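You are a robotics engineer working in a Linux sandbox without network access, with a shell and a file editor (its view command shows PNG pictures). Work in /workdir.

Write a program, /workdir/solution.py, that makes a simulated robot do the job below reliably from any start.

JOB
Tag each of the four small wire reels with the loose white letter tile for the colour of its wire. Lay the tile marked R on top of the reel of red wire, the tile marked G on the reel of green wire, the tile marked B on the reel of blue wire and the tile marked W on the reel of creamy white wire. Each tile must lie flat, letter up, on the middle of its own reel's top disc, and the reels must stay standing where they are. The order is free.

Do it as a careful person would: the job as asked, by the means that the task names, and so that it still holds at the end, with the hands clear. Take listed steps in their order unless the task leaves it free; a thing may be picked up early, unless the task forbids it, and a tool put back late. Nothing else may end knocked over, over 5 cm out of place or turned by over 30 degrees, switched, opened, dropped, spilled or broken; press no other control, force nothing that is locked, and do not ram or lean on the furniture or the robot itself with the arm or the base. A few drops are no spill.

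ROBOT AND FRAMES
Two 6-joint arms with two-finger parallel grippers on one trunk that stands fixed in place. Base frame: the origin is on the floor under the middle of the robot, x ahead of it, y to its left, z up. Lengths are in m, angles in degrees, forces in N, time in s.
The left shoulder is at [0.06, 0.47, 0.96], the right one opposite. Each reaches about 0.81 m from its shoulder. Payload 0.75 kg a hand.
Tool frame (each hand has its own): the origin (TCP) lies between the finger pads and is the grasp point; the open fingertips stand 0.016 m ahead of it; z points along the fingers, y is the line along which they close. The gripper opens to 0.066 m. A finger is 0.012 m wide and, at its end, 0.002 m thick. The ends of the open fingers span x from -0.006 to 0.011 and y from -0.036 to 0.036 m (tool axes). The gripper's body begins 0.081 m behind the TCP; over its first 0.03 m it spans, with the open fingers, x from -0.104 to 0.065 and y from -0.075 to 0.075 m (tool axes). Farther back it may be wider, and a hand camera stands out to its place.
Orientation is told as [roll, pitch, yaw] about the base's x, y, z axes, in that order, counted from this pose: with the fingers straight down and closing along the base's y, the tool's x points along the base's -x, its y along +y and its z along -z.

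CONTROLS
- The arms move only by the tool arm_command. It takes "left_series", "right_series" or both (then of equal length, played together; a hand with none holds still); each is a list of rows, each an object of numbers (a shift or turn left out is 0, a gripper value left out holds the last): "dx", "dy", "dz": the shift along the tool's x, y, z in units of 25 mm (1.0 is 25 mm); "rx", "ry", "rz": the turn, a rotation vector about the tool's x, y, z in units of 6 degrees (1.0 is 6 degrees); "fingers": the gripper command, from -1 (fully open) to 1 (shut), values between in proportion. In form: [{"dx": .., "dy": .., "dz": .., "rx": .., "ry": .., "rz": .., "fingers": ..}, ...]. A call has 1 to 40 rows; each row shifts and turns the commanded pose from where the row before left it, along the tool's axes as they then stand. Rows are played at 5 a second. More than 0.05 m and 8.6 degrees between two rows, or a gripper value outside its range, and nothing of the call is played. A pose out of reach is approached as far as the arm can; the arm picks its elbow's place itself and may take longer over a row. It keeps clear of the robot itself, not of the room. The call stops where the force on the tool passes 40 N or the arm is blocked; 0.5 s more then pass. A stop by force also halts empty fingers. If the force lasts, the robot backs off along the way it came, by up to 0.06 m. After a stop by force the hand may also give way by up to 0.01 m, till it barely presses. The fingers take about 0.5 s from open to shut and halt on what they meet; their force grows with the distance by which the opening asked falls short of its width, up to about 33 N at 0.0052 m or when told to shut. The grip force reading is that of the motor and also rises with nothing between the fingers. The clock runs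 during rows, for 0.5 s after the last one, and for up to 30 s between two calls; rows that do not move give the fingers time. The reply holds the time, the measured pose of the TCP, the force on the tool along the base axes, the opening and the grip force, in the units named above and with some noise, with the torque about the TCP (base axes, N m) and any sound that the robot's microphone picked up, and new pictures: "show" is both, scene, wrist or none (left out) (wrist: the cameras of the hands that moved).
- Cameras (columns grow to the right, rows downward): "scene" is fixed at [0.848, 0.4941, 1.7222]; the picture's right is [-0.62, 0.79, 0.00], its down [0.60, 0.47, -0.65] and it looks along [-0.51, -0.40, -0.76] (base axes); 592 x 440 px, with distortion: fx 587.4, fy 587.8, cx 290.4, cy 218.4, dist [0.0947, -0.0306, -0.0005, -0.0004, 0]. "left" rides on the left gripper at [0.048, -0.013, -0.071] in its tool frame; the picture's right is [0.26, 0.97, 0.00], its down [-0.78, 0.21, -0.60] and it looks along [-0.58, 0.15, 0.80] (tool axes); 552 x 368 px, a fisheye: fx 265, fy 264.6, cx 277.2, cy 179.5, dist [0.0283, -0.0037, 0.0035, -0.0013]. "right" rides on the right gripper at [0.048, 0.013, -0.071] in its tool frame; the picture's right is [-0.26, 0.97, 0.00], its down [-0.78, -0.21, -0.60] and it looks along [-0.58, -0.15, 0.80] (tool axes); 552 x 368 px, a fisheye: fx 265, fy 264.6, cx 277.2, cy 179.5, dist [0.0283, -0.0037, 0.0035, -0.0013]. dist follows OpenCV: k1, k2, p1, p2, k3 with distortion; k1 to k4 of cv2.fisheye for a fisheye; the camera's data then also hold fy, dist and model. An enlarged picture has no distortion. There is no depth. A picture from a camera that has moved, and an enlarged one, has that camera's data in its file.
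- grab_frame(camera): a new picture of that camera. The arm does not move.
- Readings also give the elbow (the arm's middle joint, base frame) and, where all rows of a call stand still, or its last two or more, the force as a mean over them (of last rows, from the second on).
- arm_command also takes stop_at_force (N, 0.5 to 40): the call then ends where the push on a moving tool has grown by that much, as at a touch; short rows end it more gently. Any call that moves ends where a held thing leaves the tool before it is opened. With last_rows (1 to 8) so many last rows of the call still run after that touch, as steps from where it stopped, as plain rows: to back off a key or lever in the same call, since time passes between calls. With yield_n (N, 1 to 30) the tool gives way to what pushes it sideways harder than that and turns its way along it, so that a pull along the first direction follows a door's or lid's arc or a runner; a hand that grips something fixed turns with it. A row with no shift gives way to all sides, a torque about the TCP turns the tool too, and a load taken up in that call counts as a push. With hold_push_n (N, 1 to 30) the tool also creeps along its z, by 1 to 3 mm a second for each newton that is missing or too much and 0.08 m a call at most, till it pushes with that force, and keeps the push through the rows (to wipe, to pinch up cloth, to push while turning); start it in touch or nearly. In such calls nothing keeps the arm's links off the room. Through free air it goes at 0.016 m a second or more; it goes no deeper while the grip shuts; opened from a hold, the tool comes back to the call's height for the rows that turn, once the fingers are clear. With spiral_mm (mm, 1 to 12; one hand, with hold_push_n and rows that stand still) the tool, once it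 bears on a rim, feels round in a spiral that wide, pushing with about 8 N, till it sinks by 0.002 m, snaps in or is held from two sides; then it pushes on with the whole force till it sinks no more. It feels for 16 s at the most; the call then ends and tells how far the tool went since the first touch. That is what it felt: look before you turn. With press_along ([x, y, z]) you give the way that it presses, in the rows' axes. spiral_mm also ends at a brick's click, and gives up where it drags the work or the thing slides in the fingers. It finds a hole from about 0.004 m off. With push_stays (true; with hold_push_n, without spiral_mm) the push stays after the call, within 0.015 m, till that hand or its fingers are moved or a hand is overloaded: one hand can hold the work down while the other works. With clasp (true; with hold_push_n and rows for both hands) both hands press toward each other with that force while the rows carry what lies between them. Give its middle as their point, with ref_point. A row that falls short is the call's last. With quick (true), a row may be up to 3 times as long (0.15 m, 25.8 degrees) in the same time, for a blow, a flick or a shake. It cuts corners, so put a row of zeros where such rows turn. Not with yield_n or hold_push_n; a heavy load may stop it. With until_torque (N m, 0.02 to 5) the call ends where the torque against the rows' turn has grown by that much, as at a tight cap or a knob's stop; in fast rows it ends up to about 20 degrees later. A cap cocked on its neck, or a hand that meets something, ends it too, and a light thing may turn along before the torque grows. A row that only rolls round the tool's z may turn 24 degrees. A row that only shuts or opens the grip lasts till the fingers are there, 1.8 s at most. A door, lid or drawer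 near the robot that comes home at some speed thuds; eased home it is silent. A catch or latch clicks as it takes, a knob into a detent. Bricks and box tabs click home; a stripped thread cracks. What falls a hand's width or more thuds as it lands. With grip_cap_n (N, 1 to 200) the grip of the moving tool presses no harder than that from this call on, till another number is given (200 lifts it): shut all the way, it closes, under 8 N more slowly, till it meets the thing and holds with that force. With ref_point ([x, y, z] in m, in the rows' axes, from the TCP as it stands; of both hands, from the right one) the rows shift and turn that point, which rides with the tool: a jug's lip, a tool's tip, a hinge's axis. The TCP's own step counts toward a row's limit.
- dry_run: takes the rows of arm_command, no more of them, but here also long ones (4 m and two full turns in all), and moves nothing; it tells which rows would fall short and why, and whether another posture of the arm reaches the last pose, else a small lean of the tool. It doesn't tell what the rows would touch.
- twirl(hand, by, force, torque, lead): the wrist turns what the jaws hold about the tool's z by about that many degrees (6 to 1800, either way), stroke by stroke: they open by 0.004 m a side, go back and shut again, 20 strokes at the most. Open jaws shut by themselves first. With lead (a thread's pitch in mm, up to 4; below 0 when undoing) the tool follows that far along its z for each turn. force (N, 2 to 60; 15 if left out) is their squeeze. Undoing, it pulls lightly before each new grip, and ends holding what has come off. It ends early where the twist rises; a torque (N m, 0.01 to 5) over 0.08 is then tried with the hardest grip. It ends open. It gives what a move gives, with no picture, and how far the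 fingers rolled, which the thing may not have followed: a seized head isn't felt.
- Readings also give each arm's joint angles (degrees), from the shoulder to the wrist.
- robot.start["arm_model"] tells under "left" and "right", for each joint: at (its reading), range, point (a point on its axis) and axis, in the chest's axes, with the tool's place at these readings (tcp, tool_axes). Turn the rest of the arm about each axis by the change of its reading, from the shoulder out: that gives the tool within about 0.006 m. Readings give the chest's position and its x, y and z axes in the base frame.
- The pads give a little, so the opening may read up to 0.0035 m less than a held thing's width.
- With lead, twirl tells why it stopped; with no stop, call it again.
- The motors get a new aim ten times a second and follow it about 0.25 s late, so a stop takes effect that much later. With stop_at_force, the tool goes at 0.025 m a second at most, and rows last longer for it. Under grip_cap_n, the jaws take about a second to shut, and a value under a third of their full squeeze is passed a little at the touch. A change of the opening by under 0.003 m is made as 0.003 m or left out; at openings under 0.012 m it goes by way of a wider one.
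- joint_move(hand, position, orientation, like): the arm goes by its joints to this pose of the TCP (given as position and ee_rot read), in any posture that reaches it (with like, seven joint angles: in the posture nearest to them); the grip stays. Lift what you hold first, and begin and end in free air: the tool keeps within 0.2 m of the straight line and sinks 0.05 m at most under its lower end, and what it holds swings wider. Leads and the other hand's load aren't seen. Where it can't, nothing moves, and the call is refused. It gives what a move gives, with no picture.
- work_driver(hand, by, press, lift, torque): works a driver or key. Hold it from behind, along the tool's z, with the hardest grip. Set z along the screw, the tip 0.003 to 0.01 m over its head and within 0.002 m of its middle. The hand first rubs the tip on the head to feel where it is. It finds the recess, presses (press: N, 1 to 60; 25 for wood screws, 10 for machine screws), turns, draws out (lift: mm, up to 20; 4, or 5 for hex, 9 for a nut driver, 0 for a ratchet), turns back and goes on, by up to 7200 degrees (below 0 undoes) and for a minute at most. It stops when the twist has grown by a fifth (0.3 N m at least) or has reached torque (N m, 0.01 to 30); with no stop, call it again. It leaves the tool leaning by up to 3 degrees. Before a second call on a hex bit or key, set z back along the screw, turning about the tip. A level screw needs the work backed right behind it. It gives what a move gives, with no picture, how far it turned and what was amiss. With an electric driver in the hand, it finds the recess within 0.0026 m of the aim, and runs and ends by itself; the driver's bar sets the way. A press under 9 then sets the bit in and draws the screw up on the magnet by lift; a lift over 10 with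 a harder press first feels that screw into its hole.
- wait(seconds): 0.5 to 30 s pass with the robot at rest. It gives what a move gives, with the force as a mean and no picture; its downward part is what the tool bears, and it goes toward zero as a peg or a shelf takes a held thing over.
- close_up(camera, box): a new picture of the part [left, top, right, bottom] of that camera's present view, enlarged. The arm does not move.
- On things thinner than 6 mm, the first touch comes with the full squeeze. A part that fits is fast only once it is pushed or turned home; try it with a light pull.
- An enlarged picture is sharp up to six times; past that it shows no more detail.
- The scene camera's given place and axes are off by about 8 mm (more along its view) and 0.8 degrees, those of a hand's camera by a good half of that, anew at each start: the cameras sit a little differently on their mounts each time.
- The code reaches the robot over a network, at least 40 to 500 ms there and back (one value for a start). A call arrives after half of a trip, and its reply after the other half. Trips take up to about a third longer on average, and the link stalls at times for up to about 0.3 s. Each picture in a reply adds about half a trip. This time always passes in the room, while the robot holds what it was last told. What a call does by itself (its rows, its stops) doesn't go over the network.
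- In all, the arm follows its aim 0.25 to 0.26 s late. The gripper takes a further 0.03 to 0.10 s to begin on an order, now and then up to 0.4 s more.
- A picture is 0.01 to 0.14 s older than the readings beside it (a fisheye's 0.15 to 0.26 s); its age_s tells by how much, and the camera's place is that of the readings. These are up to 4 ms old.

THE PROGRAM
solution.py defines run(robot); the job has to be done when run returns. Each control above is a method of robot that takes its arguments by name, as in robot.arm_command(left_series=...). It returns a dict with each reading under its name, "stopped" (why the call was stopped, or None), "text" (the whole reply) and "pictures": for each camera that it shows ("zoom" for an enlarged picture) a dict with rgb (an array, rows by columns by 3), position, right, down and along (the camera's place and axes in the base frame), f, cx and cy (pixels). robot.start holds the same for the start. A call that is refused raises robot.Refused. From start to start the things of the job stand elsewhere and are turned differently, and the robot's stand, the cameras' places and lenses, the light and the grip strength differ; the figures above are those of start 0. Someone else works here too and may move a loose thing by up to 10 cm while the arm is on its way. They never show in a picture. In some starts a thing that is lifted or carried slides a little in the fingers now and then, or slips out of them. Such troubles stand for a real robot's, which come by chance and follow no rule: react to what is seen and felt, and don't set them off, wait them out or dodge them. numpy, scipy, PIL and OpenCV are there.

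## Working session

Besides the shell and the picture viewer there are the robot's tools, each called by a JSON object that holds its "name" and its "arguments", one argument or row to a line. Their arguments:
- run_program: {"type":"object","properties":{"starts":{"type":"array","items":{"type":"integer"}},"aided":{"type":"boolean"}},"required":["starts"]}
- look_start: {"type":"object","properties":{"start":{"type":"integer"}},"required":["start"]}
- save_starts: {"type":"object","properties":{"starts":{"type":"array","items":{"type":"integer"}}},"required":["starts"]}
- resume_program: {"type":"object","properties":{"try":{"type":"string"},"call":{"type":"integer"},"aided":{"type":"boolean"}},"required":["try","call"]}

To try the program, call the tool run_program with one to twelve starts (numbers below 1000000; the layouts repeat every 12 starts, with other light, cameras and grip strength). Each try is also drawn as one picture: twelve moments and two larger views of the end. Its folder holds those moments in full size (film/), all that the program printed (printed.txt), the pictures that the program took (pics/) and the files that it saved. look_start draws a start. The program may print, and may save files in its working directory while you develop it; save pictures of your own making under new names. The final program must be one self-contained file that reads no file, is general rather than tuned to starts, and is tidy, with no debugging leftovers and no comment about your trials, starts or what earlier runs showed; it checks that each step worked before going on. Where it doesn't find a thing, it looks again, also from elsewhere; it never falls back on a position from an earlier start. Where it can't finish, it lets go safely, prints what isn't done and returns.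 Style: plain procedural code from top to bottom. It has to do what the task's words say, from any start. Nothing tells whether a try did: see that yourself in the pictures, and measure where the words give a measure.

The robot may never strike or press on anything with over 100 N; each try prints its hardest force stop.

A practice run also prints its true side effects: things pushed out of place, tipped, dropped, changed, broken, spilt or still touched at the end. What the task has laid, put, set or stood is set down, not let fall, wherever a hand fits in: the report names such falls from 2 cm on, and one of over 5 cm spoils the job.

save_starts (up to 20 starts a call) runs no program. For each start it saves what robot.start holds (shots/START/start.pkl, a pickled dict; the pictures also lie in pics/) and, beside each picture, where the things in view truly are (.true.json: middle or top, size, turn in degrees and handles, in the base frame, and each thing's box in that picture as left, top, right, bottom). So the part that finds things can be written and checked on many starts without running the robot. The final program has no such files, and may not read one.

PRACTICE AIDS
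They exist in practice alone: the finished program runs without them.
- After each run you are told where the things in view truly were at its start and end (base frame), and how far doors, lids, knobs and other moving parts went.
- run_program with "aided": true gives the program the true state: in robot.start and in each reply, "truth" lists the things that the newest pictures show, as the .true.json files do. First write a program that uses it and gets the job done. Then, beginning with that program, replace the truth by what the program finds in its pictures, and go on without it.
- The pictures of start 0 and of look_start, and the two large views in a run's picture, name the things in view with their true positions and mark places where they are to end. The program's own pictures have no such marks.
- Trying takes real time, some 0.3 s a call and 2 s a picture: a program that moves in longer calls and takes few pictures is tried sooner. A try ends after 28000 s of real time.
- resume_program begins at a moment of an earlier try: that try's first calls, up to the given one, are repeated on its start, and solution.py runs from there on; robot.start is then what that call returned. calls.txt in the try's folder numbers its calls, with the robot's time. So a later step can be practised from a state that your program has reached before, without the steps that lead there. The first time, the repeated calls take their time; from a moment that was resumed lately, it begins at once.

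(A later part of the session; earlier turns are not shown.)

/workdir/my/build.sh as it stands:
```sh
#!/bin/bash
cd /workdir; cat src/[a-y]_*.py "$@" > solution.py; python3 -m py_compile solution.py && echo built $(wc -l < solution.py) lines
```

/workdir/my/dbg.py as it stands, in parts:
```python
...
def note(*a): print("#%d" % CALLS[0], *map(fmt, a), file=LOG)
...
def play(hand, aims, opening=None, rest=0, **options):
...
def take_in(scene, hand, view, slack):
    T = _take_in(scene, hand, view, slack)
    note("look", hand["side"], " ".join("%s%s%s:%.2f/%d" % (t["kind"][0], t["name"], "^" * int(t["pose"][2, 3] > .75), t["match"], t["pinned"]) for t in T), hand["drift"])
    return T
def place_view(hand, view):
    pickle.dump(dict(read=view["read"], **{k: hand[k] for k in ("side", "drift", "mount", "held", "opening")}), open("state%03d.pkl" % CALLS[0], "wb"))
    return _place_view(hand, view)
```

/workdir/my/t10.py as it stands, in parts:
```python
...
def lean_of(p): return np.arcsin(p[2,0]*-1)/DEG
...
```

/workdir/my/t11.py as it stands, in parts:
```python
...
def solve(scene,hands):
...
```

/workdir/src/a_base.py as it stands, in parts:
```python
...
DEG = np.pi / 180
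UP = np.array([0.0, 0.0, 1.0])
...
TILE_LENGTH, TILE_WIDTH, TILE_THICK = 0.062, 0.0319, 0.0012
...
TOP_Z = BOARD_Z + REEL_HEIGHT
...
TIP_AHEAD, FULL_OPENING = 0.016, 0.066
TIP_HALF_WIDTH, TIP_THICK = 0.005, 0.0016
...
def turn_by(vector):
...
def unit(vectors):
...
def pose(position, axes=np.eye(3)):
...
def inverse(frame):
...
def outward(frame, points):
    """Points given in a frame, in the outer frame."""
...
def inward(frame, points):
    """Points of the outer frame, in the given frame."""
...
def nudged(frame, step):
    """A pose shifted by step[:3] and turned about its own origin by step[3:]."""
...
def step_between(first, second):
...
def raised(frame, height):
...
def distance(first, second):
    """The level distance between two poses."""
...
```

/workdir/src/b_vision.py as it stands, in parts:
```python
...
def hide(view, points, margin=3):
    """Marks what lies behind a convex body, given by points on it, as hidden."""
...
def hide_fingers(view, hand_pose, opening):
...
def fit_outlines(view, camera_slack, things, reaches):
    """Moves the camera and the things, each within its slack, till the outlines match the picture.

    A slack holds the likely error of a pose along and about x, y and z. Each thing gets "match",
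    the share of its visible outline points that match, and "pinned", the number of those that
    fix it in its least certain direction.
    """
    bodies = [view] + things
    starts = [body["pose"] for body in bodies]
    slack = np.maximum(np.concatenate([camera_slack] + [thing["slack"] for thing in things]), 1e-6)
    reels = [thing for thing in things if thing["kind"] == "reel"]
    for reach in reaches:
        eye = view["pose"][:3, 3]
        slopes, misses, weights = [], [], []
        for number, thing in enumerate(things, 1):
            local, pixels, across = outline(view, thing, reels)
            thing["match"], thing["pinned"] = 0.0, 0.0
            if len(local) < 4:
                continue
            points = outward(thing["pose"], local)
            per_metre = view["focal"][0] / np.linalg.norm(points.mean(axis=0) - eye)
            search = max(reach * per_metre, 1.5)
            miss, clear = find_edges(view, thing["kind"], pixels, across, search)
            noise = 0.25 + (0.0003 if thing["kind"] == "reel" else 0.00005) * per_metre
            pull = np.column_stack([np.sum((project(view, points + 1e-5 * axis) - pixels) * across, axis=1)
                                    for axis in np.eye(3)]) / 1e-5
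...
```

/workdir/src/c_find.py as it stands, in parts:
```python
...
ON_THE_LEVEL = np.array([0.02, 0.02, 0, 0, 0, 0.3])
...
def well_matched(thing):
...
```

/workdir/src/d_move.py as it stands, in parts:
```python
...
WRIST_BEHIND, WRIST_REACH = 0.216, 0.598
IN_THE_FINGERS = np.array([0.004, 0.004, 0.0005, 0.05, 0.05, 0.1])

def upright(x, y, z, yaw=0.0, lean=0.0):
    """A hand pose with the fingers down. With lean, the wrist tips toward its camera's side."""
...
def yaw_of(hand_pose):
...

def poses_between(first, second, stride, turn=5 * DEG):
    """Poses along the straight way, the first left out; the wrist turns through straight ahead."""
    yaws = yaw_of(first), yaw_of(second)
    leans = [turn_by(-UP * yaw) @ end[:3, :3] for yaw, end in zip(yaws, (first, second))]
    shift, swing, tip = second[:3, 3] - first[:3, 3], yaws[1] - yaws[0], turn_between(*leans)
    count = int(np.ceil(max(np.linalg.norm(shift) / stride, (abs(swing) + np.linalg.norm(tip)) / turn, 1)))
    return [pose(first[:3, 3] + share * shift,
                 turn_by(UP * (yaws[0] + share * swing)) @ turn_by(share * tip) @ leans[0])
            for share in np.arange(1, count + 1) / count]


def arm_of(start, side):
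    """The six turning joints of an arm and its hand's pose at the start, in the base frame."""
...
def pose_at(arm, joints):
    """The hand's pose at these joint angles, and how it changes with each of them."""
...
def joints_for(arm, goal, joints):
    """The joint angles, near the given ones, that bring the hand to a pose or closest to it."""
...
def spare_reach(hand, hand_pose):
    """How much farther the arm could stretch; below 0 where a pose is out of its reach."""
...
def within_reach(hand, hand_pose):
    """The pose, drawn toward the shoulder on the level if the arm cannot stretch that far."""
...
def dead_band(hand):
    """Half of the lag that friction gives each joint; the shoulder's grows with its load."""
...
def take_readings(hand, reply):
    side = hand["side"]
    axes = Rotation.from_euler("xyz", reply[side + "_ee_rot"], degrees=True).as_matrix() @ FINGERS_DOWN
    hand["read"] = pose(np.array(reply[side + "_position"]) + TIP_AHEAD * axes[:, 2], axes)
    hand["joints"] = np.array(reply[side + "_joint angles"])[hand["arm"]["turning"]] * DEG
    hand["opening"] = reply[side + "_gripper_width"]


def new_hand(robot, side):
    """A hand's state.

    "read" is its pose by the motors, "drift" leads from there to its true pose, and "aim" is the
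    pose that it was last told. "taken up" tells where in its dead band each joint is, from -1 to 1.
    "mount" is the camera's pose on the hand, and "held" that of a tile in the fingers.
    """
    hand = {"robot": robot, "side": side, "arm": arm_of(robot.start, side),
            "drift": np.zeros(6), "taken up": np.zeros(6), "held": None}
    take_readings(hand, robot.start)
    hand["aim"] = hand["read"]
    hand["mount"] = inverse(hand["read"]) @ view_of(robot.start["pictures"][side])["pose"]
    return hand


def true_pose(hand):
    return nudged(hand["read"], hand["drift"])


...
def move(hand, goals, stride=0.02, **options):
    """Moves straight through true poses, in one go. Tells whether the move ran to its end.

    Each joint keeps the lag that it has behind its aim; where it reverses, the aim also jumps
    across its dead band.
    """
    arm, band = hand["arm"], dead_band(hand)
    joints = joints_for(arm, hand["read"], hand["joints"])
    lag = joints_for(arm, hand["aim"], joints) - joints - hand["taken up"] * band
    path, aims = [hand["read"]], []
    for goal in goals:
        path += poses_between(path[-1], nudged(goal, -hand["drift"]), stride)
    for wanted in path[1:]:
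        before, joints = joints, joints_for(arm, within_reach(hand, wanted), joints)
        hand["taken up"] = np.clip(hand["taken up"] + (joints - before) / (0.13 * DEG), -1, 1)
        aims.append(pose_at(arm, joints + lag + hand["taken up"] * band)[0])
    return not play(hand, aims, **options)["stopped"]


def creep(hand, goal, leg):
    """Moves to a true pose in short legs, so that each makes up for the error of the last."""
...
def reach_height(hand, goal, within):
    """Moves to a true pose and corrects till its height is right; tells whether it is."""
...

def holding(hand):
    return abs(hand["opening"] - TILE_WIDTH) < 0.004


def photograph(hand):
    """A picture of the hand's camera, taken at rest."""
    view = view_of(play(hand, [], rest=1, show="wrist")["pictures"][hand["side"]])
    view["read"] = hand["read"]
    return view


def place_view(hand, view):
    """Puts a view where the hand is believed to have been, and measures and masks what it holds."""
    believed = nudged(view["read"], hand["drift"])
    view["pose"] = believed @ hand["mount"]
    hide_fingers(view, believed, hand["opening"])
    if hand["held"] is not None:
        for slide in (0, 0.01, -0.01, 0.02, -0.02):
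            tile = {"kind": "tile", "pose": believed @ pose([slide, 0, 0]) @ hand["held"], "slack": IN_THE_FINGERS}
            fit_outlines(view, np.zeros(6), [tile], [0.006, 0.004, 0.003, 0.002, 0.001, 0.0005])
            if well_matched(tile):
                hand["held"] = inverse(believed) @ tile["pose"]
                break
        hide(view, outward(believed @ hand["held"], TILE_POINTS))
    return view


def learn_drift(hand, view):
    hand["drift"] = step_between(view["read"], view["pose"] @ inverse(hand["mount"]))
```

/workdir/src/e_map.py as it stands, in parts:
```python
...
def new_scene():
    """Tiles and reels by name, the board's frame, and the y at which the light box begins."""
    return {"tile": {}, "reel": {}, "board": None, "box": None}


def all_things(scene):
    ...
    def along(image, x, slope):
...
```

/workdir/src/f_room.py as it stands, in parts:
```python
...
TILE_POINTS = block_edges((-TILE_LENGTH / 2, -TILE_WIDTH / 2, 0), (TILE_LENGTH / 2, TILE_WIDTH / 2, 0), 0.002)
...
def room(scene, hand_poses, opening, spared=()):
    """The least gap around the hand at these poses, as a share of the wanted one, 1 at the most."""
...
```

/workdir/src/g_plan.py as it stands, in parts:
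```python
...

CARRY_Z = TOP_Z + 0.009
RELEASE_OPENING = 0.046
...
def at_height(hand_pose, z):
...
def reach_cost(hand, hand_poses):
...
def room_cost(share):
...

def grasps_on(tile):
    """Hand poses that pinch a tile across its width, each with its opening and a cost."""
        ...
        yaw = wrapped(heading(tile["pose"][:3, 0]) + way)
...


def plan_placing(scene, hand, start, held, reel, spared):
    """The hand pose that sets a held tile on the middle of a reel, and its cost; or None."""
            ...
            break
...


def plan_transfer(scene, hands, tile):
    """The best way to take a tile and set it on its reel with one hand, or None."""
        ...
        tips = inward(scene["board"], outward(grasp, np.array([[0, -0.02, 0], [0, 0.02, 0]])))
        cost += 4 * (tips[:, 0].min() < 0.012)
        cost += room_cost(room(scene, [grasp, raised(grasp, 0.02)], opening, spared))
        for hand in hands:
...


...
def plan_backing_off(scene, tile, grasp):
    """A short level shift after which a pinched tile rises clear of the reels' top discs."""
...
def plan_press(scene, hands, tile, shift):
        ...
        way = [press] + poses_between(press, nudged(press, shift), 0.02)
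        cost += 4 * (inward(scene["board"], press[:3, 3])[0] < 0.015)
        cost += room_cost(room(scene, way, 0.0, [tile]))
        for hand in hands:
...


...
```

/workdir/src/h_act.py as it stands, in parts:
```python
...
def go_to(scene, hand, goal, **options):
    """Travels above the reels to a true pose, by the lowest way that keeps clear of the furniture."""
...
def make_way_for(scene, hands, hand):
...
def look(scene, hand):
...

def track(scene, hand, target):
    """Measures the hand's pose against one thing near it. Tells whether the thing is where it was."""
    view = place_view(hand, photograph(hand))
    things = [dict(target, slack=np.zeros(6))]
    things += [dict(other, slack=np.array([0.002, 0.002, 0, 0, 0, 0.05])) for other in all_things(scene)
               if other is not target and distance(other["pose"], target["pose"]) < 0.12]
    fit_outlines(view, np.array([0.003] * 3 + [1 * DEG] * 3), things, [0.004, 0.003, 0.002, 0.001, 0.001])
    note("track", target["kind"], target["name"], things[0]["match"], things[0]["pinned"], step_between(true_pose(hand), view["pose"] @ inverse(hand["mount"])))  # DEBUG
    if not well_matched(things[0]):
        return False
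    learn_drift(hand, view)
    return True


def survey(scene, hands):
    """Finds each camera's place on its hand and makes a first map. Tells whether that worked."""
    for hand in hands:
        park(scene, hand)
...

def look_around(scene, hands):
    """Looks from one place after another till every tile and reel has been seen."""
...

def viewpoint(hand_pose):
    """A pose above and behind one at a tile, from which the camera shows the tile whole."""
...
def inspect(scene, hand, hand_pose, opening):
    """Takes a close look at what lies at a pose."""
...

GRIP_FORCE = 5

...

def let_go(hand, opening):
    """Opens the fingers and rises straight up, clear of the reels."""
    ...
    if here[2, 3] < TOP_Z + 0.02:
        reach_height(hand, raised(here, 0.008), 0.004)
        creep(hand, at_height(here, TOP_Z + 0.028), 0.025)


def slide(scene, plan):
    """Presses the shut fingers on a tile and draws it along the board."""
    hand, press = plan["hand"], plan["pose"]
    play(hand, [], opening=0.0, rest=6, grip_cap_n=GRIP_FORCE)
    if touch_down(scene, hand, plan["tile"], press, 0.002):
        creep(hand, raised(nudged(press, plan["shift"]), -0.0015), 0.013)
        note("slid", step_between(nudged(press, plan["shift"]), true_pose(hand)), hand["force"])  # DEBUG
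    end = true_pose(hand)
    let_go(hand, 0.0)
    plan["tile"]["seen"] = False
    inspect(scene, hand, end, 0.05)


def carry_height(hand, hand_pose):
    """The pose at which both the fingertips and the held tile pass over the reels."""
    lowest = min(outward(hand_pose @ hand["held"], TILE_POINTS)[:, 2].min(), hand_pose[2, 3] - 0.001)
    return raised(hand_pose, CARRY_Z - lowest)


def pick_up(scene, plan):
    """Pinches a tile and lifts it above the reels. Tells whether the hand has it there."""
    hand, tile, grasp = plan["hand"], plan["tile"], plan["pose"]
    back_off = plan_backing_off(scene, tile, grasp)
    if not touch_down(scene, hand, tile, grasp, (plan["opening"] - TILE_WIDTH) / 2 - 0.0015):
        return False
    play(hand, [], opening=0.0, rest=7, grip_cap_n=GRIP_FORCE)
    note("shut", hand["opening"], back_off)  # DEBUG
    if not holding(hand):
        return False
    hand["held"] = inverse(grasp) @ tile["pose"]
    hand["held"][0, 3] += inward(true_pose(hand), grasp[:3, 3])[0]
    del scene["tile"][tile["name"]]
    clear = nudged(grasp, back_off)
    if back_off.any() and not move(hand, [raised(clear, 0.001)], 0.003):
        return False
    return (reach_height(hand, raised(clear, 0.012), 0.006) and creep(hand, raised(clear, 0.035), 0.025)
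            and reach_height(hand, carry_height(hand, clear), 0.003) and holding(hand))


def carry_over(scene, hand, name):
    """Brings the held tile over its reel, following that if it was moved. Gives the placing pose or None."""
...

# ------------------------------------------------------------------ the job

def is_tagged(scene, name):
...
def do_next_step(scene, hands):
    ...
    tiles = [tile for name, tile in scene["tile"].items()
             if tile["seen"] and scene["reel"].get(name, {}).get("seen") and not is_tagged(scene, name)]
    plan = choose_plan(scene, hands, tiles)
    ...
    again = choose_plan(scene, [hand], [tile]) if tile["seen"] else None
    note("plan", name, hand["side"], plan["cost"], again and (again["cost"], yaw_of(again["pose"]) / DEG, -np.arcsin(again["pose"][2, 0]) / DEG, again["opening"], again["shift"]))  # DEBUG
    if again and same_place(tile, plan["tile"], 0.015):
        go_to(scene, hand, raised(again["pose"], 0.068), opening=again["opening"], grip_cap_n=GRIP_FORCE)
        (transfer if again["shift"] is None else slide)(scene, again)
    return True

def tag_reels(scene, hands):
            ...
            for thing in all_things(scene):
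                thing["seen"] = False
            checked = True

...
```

```bash
cd /workdir; cp -r src my/src_v1; python3 - <<'E'
import re
def sub(f,a,b,n=1):
    s=open(f).read(); assert s.count(a)>=1,(f,a); open(f,'w').write(s.replace(a,b) if n==0 else s.replace(a,b,n))
D='src/d_move.py'
sub(D,'''    hand["joints"] = np.array(reply[side + "_joint angles"])[hand["arm"]["turning"]] * DEG
''','''    angles = np.array(reply[side + "_joint angles"])[hand["arm"]["turning"]] * DEG
    hand["joints"] = joints_for(hand["arm"], hand["read"], angles)
''')
sub(D,'''    "read" is its pose by the motors, "drift" leads from there to its true pose, and "aim" is the
    pose that it was last told. "taken up" tells where in its dead band each joint is, from -1 to 1.
    "mount" is the camera's pose on the hand, and "held" that of a tile in the fingers.
    """
    hand = {"robot": robot, "side": side, "arm": arm_of(robot.start, side),
            "drift": np.zeros(6), "taken up": np.zeros(6), "held": None}
''','''    "read" is its pose by the motors and "aim" the pose that it was last told. It truly stands
    elsewhere: its joints are off by "offsets", and "rest" is what they leave unexplained.
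    "taken up" tells where in its dead band each joint is, from -1 to 1. "mount" is the camera's
    pose on the hand, and "held" that of a tile in the fingers.
    """
    hand = {"robot": robot, "side": side, "arm": arm_of(robot.start, side), "held": None,
            "offsets": np.zeros(6), "rest": np.zeros(6), "taken up": np.zeros(6)}
''')
sub(D,'''def true_pose(hand):
    return nudged(hand["read"], hand["drift"])
''','''def drift_at(hand, joints):
    """The step from the hand's pose by the motors to its true pose, at these joint angles."""
    return hand["rest"] + step_between(*(pose_at(hand["arm"], joints + off)[0] for off in (0, hand["offsets"])))


def true_pose(hand, moment=None):
    """Where the hand is believed to be, now or at the moment of a view."""
    moment = moment or hand
    return nudged(moment["read"], drift_at(hand, moment["joints"]))


def learn_drift(hand, view):
    """Shares out between joints and rest how far a fitted view lies from where it was expected."""
    seen = view["pose"] @ inverse(hand["mount"])
    slope = pose_at(hand["arm"], view["joints"])[1] * DEG
    miss = step_between(true_pose(hand, view), seen)
    hand["offsets"] += slope.T @ np.linalg.solve(slope @ slope.T + np.diag(REST_SLACK ** 2), miss) * DEG
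    hand["rest"] += step_between(view["read"], seen) - drift_at(hand, view["joints"])
''')
sub(D,'''IN_THE_FINGERS =''','''REST_SLACK = np.array([0.002] * 3 + [0.3 * DEG] * 3)
IN_THE_FINGERS =''')
sub(D,'''    arm, band = hand["arm"], dead_band(hand)
    joints = joints_for(arm, hand["read"], hand["joints"])
    lag = joints_for(arm, hand["aim"], joints) - joints - hand["taken up"] * band
    path, aims = [hand["read"]], []
    for goal in goals:
        path += poses_between(path[-1], nudged(goal, -hand["drift"]), stride)
    for wanted in path[1:]:
        before, joints = joints, joints_for(arm, within_reach(hand, wanted), joints)
''','''    arm, joints, band = hand["arm"], hand["joints"], dead_band(hand)
    lag = joints_for(arm, hand["aim"], joints) - joints - hand["taken up"] * band
    path, aims = [true_pose(hand)], []
    for goal in goals:
        path += poses_between(path[-1], goal, stride)
    for wanted in path[1:]:
        before = joints
        for _ in range(2):
            joints = joints_for(arm, within_reach(hand, nudged(wanted, -drift_at(hand, joints))), joints)
''')
sub(D,'''    view["read"] = hand["read"]
    return view''','''    return dict(view, read=hand["read"], joints=hand["joints"])''')
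sub(D,'''    believed = nudged(view["read"], hand["drift"])''','''    believed = true_pose(hand, view)''')
sub(D,'''

def learn_drift(hand, view):
    hand["drift"] = step_between(view["read"], view["pose"] @ inverse(hand["mount"]))
''','')
B='src/b_vision.py'
sub(B,'''            thing["match"], thing["pinned"] = 0.0, 0.0
''','''            thing.update(shown=len(local), match=0.0, pinned=0.0)
''')
sub(B,'''Each thing gets "match",
    the share of its visible outline points that match, and "pinned", the number of those that
    fix it in its least certain direction.''','''Each thing gets "shown",
    the number of its outline points in sight, "match", the share of them that match, and "pinned",
    the number of those that fix it in its least certain direction.''')
E
cat > /tmp/new_plan.py <<'E'
import re
f='/workdir/src/g_plan.py'; s=open(f).read()
a=s.index('def plan_placing'); b=s.index('def plan_transfer')
s=s[:a]+'''def over_reel(axes, held, reel, gap):
    """The hand pose with these axes that holds a tile over a reel's middle, with a gap under both."""
    hand_pose = pose([0, 0, 0], axes)
    tile = outward(hand_pose @ held, TILE_POINTS)
    lowest = min(tile[:, 2].min(), -TIP_HALF_WIDTH * abs(axes[2, 0]))
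    return pose([*(reel["pose"][:2, 3] - tile[:, :2].mean(axis=0)), TOP_Z + gap - lowest], axes)


def plan_placing(scene, hand, start, held, reel, spared):
    """The hand pose that sets a held tile on its reel, as level as may be, and its cost; or None."""
    best = None, np.inf
    normal = (start @ held)[:3, 2]
    tilt = unit(np.cross(normal, UP)) * np.arccos(min(normal[2], 1))
    options = [((swing / 60) ** 2 + 4 * (1 - levelling), swing * DEG, levelling) for swing in range(-150, 151, 15)
               for levelling in ((1, 0.5, 0) if np.linalg.norm(tilt) > 3 * DEG else (1,))]
    for cost, swing, levelling in sorted(options):
        if cost >= best[1]:
            break
        goal = over_reel(turn_by(UP * swing) @ turn_by(levelling * tilt) @ start[:3, :3], held, reel, 0)
        cost += (yaw_of(goal) / (80 * DEG)) ** 2 + reach_cost(hand, [goal, raised(goal, 0.03)])
        cost += 10 * (abs(lean_of(goal) - 10 * DEG) > 26 * DEG)
        if cost < best[1]:
            way = poses_between(*(at_height(end, TOP_Z + CARRY_GAP) for end in (start, goal)), 0.03, 20 * DEG)
            cost += room_cost(room(scene, [goal], RELEASE_OPENING, [reel, *spared]))
            cost += room_cost(room(scene, way, 0.034, all_things(scene)))
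            best = min(best, (goal, cost), key=lambda option: option[1])
    return best


'''+s[b:]
s=s.replace('CARRY_Z = TOP_Z + 0.009','CARRY_GAP = 0.008')
s=s.replace('''def grasps_on(tile):''','''def failure_cost(scene, hand_pose):
    """Grows with each failed attempt at about the same pose, so that another way gets its turn."""
    steps = [step_between(failed, hand_pose) for failed in scene["failed"]]
    return sum(1.5 for step in steps if np.linalg.norm(step[:3]) < 0.01 and np.linalg.norm(step[3:]) < 9 * DEG)


def grasps_on(tile):''')
s=s.replace('''        cost += 4 * (tips[:, 0].min() < 0.012)
''','''        cost += 4 * (tips[:, 0].min() < 0.012) + failure_cost(scene, grasp)
''')
s=s.replace('''        cost += 4 * (inward(scene["board"], press[:3, 3])[0] < 0.015)
''','''        cost += 4 * (inward(scene["board"], press[:3, 3])[0] < 0.015) + failure_cost(scene, press)
''')
open(f,'w').write(s)
f='/workdir/src/d_move.py'; s=open(f).read()
s=s.replace('''def poses_between(''','''def lean_of(hand_pose):
    return np.arctan2(-hand_pose[2, 0], -hand_pose[2, 2])


def poses_between(''',1)
open(f,'w').write(s)
f='/workdir/src/e_map.py'; s=open(f).read()
s=s.replace('''    """Tiles and reels by name, the board's frame, and the y at which the light box begins."""
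    return {"tile": {}, "reel": {}, "board": None, "box": None}''','''    """What is known of the room.

    It holds tiles and reels by name, the board's frame, the y at which the light box begins,
    the things that a whole search did not find, and the hand poses at which attempts failed.
    """
    return {"tile": {}, "reel": {}, "board": None, "box": None, "lost": [], "failed": []}''')
open(f,'w').write(s)
E
python3 /tmp/new_plan.py; grep -n "CARRY_Z\|\"drift\"" src/*.py my/dbg.py | cut -c1-150
```

```text
src/h_act.py:169:    return raised(hand_pose, CARRY_Z - lowest)
my/dbg.py:25:    note("look", hand["side"], " ".join("%s%s%s:%.2f/%d" % (t["kind"][0], t["name"], "^" * int(t["pose"][2, 3] > .75), t["match"], t["pin
my/dbg.py:28:    pickle.dump(dict(read=view["read"], **{k: hand[k] for k in ("side", "drift", "mount", "held", "opening")}), open("state%03d.pkl" % CA
```

```bash
cd /workdir; cat > /tmp/e.py <<'E'
f='/workdir/src/h_act.py'; s=open(f).read()
def cut(s,a,b,new):
    i=s.index(a); j=s.index(b,i); return s[:i]+new+s[j:]
s=cut(s,'def track(','def survey(','''def track(scene, hand, target):
    """Measures the hand's pose against one thing. Tells whether that and the reels near it stayed put."""
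    view = place_view(hand, photograph(hand))
    near = [other for other in all_things(scene) if other is not target and other["seen"]
            and distance(other["pose"], target["pose"]) < 0.13]
    things = [dict(target, slack=np.zeros(6))] + [dict(other, slack=ON_THE_LEVEL / 8) for other in near]
    fit_outlines(view, np.array([0.003] * 3 + [1 * DEG] * 3), things, [0.004, 0.003, 0.002, 0.001, 0.001])
    note("track", " ".join("%s%s:%.2f/%d/%d" % (t["kind"][0], t["name"], t["match"], t["pinned"], t["shown"]) for t in things), step_between(true_pose(hand), view["pose"] @ inverse(hand["mount"])))  # DEBUG
    target["seen"] = well_matched(things[0])
    for known, fitted in zip(near, things[1:]):
        known["seen"] = known["kind"] == "tile" or fitted["shown"] < 40 or fitted["match"] > 0.3
    if target["seen"]:
        learn_drift(hand, view)
    return all(thing["seen"] for thing in [target] + near)


''')
s=cut(s,'def look_around(','def viewpoint(','''def is_seen(scene, kind, name):
    return name in scene[kind] and scene[kind][name]["seen"]


def look_around(scene, hands):
    """Looks from one place after another till every tile and reel has been seen or is given up."""
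    def behind(thing):
        return upright(thing["pose"][0, 3] - 0.06, thing["pose"][1, 3], 0.86)

    edge = scene["board"][0, 3]
    places = [upright(edge + depth, y, 0.89) for depth in (-0.02, 0.04) for y in np.arange(-0.26, 0.45, 0.07)]
    places += [behind(thing) for thing in all_things(scene) if not thing["seen"]]
    places = [place for place in places if room(scene, [place], FULL_OPENING) > 0.7]
    scene["lost"] = [key for key in scene["lost"] if not is_seen(scene, *key)]
    while True:
        sought = [(kind, name) for name in "WBGR" for kind in ("reel", "tile")
                  if not is_seen(scene, kind, name) and (kind, name) not in scene["lost"]]
        if not (sought and places):
            scene["lost"] += sought
            return
        kind, name = sought[0]
        if name in scene[kind]:
            places.sort(key=lambda place: distance(place, behind(scene[kind][name])))
        place = places.pop(0)
        hand = max(hands, key=lambda hand: spare_reach(hand, place))
        make_way_for(scene, hands, hand)
        go_to(scene, hand, place, opening=FULL_OPENING)
        look(scene, hand)


''')
s=cut(s,'GRIP_FORCE = 5','def let_go(','''GRIP_FORCE = 12


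def touch_down(scene, hand, tile, goal, leeway):
    """Lowers the fingertips onto a pose at a tile, correcting on the way. Tells whether they got there."""
    def step_to(height, stride):
        arrived = move(hand, [raised(goal, height)], stride) and track(scene, hand, tile)
        note("down", height, step_between(goal, true_pose(hand)), hand["force"])  # DEBUG
        return arrived and true_pose(hand)[2, 3] < goal[2, 3] + max(height, 0) + 0.007

    if not all(step_to(height, 0.006) for height in (0.04, 0.022, 0.011, 0.004)):
        return False
    for _ in range(4):
        if abs(inward(goal, true_pose(hand)[:3, 3])[1]) > leeway and not step_to(0.003, 0.003):
            return False
    for depth in (0.0025, 0.0015, 0.0015):
        if not step_to(-depth, 0.003):
            return False
        if true_pose(hand)[2, 3] < goal[2, 3] + 0.0005:
            return True
    return False


''')
s=cut(s,'def slide(','# ------------------------------------------------------------------ the job','''def slide(scene, plan):
    """Presses the shut fingers on a tile and draws it along the board. Tells whether it moved along."""
    hand, tile, press = plan["hand"], plan["tile"], plan["pose"]
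    play(hand, [], opening=0.0, rest=6, grip_cap_n=GRIP_FORCE)
    if touch_down(scene, hand, tile, press, 0.002):
        creep(hand, raised(nudged(press, plan["shift"]), -0.0015), 0.013)
        note("slid", step_between(nudged(press, plan["shift"]), true_pose(hand)), hand["force"])  # DEBUG
    end = true_pose(hand)
    let_go(hand, 0.0)
    tile["seen"] = False
    inspect(scene, hand, end, 0.05)
    return distance(scene["tile"][tile["name"]]["pose"], tile["pose"]) > np.linalg.norm(plan["shift"]) / 2


def carry_height(hand, hand_pose):
    """The pose at which both the fingertips and the held tile pass over the reels."""
    return raised(hand_pose, TOP_Z + CARRY_GAP - lowest_point(hand_pose, hand["held"]))


def pinch(hand):
    """Shuts the fingers, easing off the ground where that holds them back. Tells whether they hold a tile."""
    play(hand, [], opening=0.0, rest=7, grip_cap_n=GRIP_FORCE)
    for _ in range(3):
        note("shut", hand["opening"])  # DEBUG
        if hand["opening"] > TILE_WIDTH + 0.0015:
            play(hand, [raised(hand["aim"], 0.002)], opening=0.0, rest=5, grip_cap_n=GRIP_FORCE + 6)
    return holding(hand)


def pick_up(scene, plan):
    """Pinches a tile and lifts it clear of what is around it. Tells whether the hand has it."""
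    hand, tile, grasp = plan["hand"], plan["tile"], plan["pose"]
    back_off = plan_backing_off(scene, tile, grasp)
    if not (touch_down(scene, hand, tile, grasp, (plan["opening"] - TILE_WIDTH) / 2 - 0.0015) and pinch(hand)):
        return False
    hand["held"] = inverse(grasp) @ tile["pose"]
    hand["held"][0, 3] += inward(true_pose(hand), grasp[:3, 3])[0]
    del scene["tile"][tile["name"]]
    clear = nudged(grasp, back_off)
    if back_off.any() and not move(hand, [raised(clear, 0.001)], 0.003):
        return False
    return (reach_height(hand, raised(clear, 0.012), 0.006)
            and creep(hand, carry_height(hand, clear), 0.02) and holding(hand))


def lower_onto(scene, hand, reel, axes):
    """Centres the held tile just above a reel and sets it down. Tells whether it got there."""
    for _ in range(5):
        if not (move(hand, [over_reel(axes, hand["held"], reel, 0.005)], 0.003) and track(scene, hand, reel)):
            return False
        note("set", step_between(over_reel(axes, hand["held"], reel, 0), true_pose(hand)), hand["held"][:3, 3])  # DEBUG
        if distance(true_pose(hand) @ hand["held"], reel["pose"]) < 0.002:
            break
    goal = over_reel(axes, hand["held"], reel, 0.001)
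    for _ in range(3):
        if not move(hand, [goal], 0.002):
            return False
        note("set down", step_between(raised(goal, -0.001), true_pose(hand)), hand["force"])  # DEBUG
        if true_pose(hand)[2, 3] < goal[2, 3] + 0.0015:
            break
    return holding(hand)


def lay_on_reel(scene, hand, name):
    """Carries the held tile onto its reel; plans anew where the reel moves or the tile turns in the fingers."""
    for _ in range(4):
        if not (holding(hand) and rise_to(hand, carry_height(hand, true_pose(hand)))):
            return False
        look(scene, hand)
        reel, held, start = scene["reel"][name], hand["held"], true_pose(hand)
        goal = plan_placing(scene, hand, start, held, reel, [])[0] if reel["seen"] else None
        if goal is None:
            return False
        z = max(carry_height(hand, end)[2, 3] for end in (start, goal))
        if (rise_to(hand, at_height(start, z)) and creep(hand, at_height(goal, z), 0.025) and track(scene, hand, reel)
                and np.linalg.norm(step_between(held, hand["held"])[3:]) < 5 * DEG
                and lower_onto(scene, hand, reel, goal[:3, :3])):
            return True
    return False


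def put_back(hand, grasp):
    """Lowers the held tile onto the place where it was taken."""
    if distance(true_pose(hand), grasp) > 0.015:
        rise_to(hand, carry_height(hand, true_pose(hand)))
        creep(hand, carry_height(hand, grasp), 0.025)
    creep(hand, raised(grasp, 0.004), 0.015)
    reach_height(hand, raised(grasp, 0.0005), 0.0015)


def transfer(scene, plan):
    """Takes a tile and lays it on its reel, or else sets it down again. Tells whether it is on its reel."""
    hand, tile = plan["hand"], plan["tile"]
    name = tile["name"]
    placed = pick_up(scene, plan) and lay_on_reel(scene, hand, name)
    note("placed", placed, hand["opening"])  # DEBUG
    if not placed and hand["held"] is not None and holding(hand):
        put_back(hand, plan["pose"])
    end = true_pose(hand)
    lies = tile["pose"] if hand["held"] is None else end @ hand["held"]
    scene["tile"][name] = dict(tile, pose=lies, seen=False, quality=0)
    let_go(hand, RELEASE_OPENING if placed else plan["opening"])
    inspect(scene, hand, end, 0.05)
    return is_tagged(scene, name)


''')
s=s.replace('''        (transfer if again["shift"] is None else slide)(scene, again)
''','''        if not (transfer if again["shift"] is None else slide)(scene, again):
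            scene["failed"].append(again["pose"])
''')
s=s.replace('''                thing["seen"] = False
            checked = True''','''                thing["seen"] = False
            scene["lost"], checked = [], True''')
s=s.replace('''             if tile["seen"] and scene["reel"].get(name, {}).get("seen") and not is_tagged(scene, name)]''','''             if tile["seen"] and is_seen(scene, "reel", name) and not is_tagged(scene, name)]''')
s=s.replace('''-np.arcsin(again["pose"][2, 0]) / DEG''','lean_of(again["pose"]) / DEG')
s=s.replace('''        reach_height(hand, raised(here, 0.008), 0.004)
''','''        rise_to(hand, raised(here, 0.008))
''')
open(f,'w').write(s)

f='/workdir/src/g_plan.py'; s=open(f).read()
s=cut(s,'def over_reel(','def plan_placing','''def lowest_point(hand_pose, held):
    """The height of the lowest point of the fingertips and the tile between them."""
    return min(outward(hand_pose @ held, TILE_POINTS)[:, 2].min(),
               hand_pose[2, 3] - TIP_HALF_WIDTH * abs(hand_pose[2, 0]))


def over_reel(axes, held, reel, gap):
    """The hand pose with these axes that holds a tile over a reel's middle, with this gap."""
    x, y, _ = reel["pose"][:3, 3] - axes @ held[:3, 3]
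    return pose([x, y, TOP_Z + gap - lowest_point(pose([0, 0, 0], axes), held)], axes)


''')
open(f,'w').write(s)

f='/workdir/src/d_move.py'; s=open(f).read()
s=cut(s,'def holding(','def holding(','''def rise_to(hand, goal):
    """Makes sure that the hand is about as high as a true pose, or higher; tells whether it is."""
    for _ in range(5):
        if true_pose(hand)[2, 3] > goal[2, 3] - 0.002:
            return True
        if not move(hand, [goal], 0.006):
            return False
    return False


''')
s=cut(s,'def place_view(','    return view\n','''def measure_held(view, hand_pose, held):
    """The pose of the tile in the fingers, which may have slid along them or swung between them."""
    best = {"pose": hand_pose @ held, "match": 0}
    for swing, slide in itertools.product((0, 15, -15, 30, -30), (0, 0.01, -0.01, 0.02, -0.02)):
        guess = hand_pose @ pose([0, 0, 0], turn_by([0, swing * DEG, 0])) @ pose([slide, 0, 0]) @ held
        tile = {"kind": "tile", "pose": guess, "slack": IN_THE_FINGERS}
        fit_outlines(view, np.zeros(6), [tile], [0.006, 0.004, 0.003, 0.002, 0.001, 0.0005])
        if well_matched(tile) and tile["match"] > best["match"] + 0.03:
            best = tile
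        if best["match"] > 0.9:
            break
    note("held", best["match"], swing, slide, step_between(hand_pose @ held, best["pose"]), np.arccos(min(best["pose"][2, 2], 1)) / DEG)  # DEBUG
    return inverse(hand_pose) @ best["pose"]


def place_view(hand, view):
    """Puts a view where the hand is believed to have been, and measures and masks what it holds."""
    believed = true_pose(hand, view)
    view["pose"] = believed @ hand["mount"]
    hide_fingers(view, believed, hand["opening"])
    if hand["held"] is not None:
        hand["held"] = measure_held(view, believed, hand["held"])
        hide(view, outward(believed @ hand["held"], TILE_POINTS))
''')
s=s.replace('IN_THE_FINGERS = np.array([0.004, 0.004, 0.0005, 0.05, 0.05, 0.1])','IN_THE_FINGERS = np.array([0.004, 0.004, 0.002, 0.1, 0.1, 0.1])')
open(f,'w').write(s)

f='/workdir/my/dbg.py'; s=open(f).read()
s=s.replace('for t in T), hand["drift"])','for t in T), drift_at(hand, view["joints"]), (hand["offsets"] / DEG).round(1))')
s=s.replace('dict(read=view["read"], **{k: hand[k] for k in ("side", "drift", "mount", "held", "opening")})','dict(read=view["read"], drift=drift_at(hand, view["joints"]), **{k: hand[k] for k in ("side", "mount", "held", "opening")})')
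open(f,'w').write(s)
E
python3 /tmp/e.py; my/build.sh my/dbg.py; cat my/t11.py | head -50
```

```text
built 1462 lines
exec(open('/workdir/my/t10.py').read().split("def solve")[0])
def picture(scene,log):
    im=np.full((200,760,3),255,np.uint8); b=scene['board']
    P=lambda p:np.stack([(0.42-p[...,1])*1000,190-(p[...,0]-b[0,3]+0.03)*1000],-1).astype(np.int32)
    for x in (0,.134): cv2.line(im,(0,int(160-x*1000)),(760,int(160-x*1000)),(150,150,150))
    cv2.rectangle(im,tuple(map(int,P(np.array([b[0,3]+.091,scene['box']])))),(760,0),(100,100,100),-1)
    for r in scene['reel'].values(): cv2.circle(im,tuple(map(int,P(r['pose'][:3,3]))),34,(0,0,0))
    C=np.array([[1,1,0],[1,-1,0],[-1,-1,0],[-1,1,0]])*[.031,.016,0]
    for t,p in log:
        cv2.polylines(im,[P(outward(t,C))],True,(200,0,0))
        if p:
            for side in(-1,1): 
                for h in (0,.04): cv2.polylines(im,[P(outward(p['pose'],finger_section(h,p['opening'],side)[[0,1,3,2]]))],True,(0,0,255) if p['shift'] is None else (0,160,0))
    return im
def solve(scene,hands):
    todo=list('RGBW'); out=[]; log=[]
    for _ in range(10):
        if not todo: break
        t0=time.time(); p=choose_plan(scene,hands,[scene['tile'][n] for n in todo])
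        if not p:
            out.append('NO PLAN '+''.join(todo)); log+=[(scene['tile'][n]['pose'],None) for n in todo]; break
        t=p['tile']; n=t['name']; g=p['pose']; held=inverse(g)@t['pose']; reel=scene['reel'][n]; log.append((t['pose'],p))
        pts=outward(g,hand_points(p['opening']))
        txt='%s %s c%.1f yaw%4.0f lean%3.0f sh%3.0f op%2.0f | furn%3.0f reel%3.0f tile%3.0f spare%3.0f t%.1f'%(n,p['hand']['side'][0],p['cost'],yaw_of(g)/DEG,lean_of(g),1e3*inward(t['pose'],g[:3,3])[0],1e3*p['opening'],1e3*furniture_gap(scene,pts),1e3*min(gap_to(r,pts).min() for r in scene['reel'].values()),1e3*min(gap_to(r,pts).min() for r in scene['tile'].values() if r is not t),1e3*spare_reach(p['hand'],g),time.time()-t0)
        if p['shift'] is None:
            goal,c=plan_placing(scene,p['hand'],g,held,reel,[t]); txt+=' place c%.1f back %s'%(c,(plan_backing_off(scene,t,g)[:2]*1e3).round())
            t['pose']=goal@held; todo.remove(n)
        else:
            txt+=' SLIDE %s'%(p['shift'][:2]*1e3).round(); t['pose']=nudged(t['pose'],p['shift'])
        out.append(txt)
    return out,log
if __name__=='__main__':
  ims=[]
  for s in range(12):
    scene,hands=true_scene(s); out,log=solve(scene,hands); print(s)
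    for l in out:
        if 'SLIDE' in l or 'NO' in l or float(l.split()[2][1:])>4.5 or '[0. 0.]' not in l: print('   ',l)
    ims.append(picture(scene,log)); cv2.putText(ims[-1],str(s),(5,20),0,0.7,(0,0,0),2)
  mont(ims,2)
```

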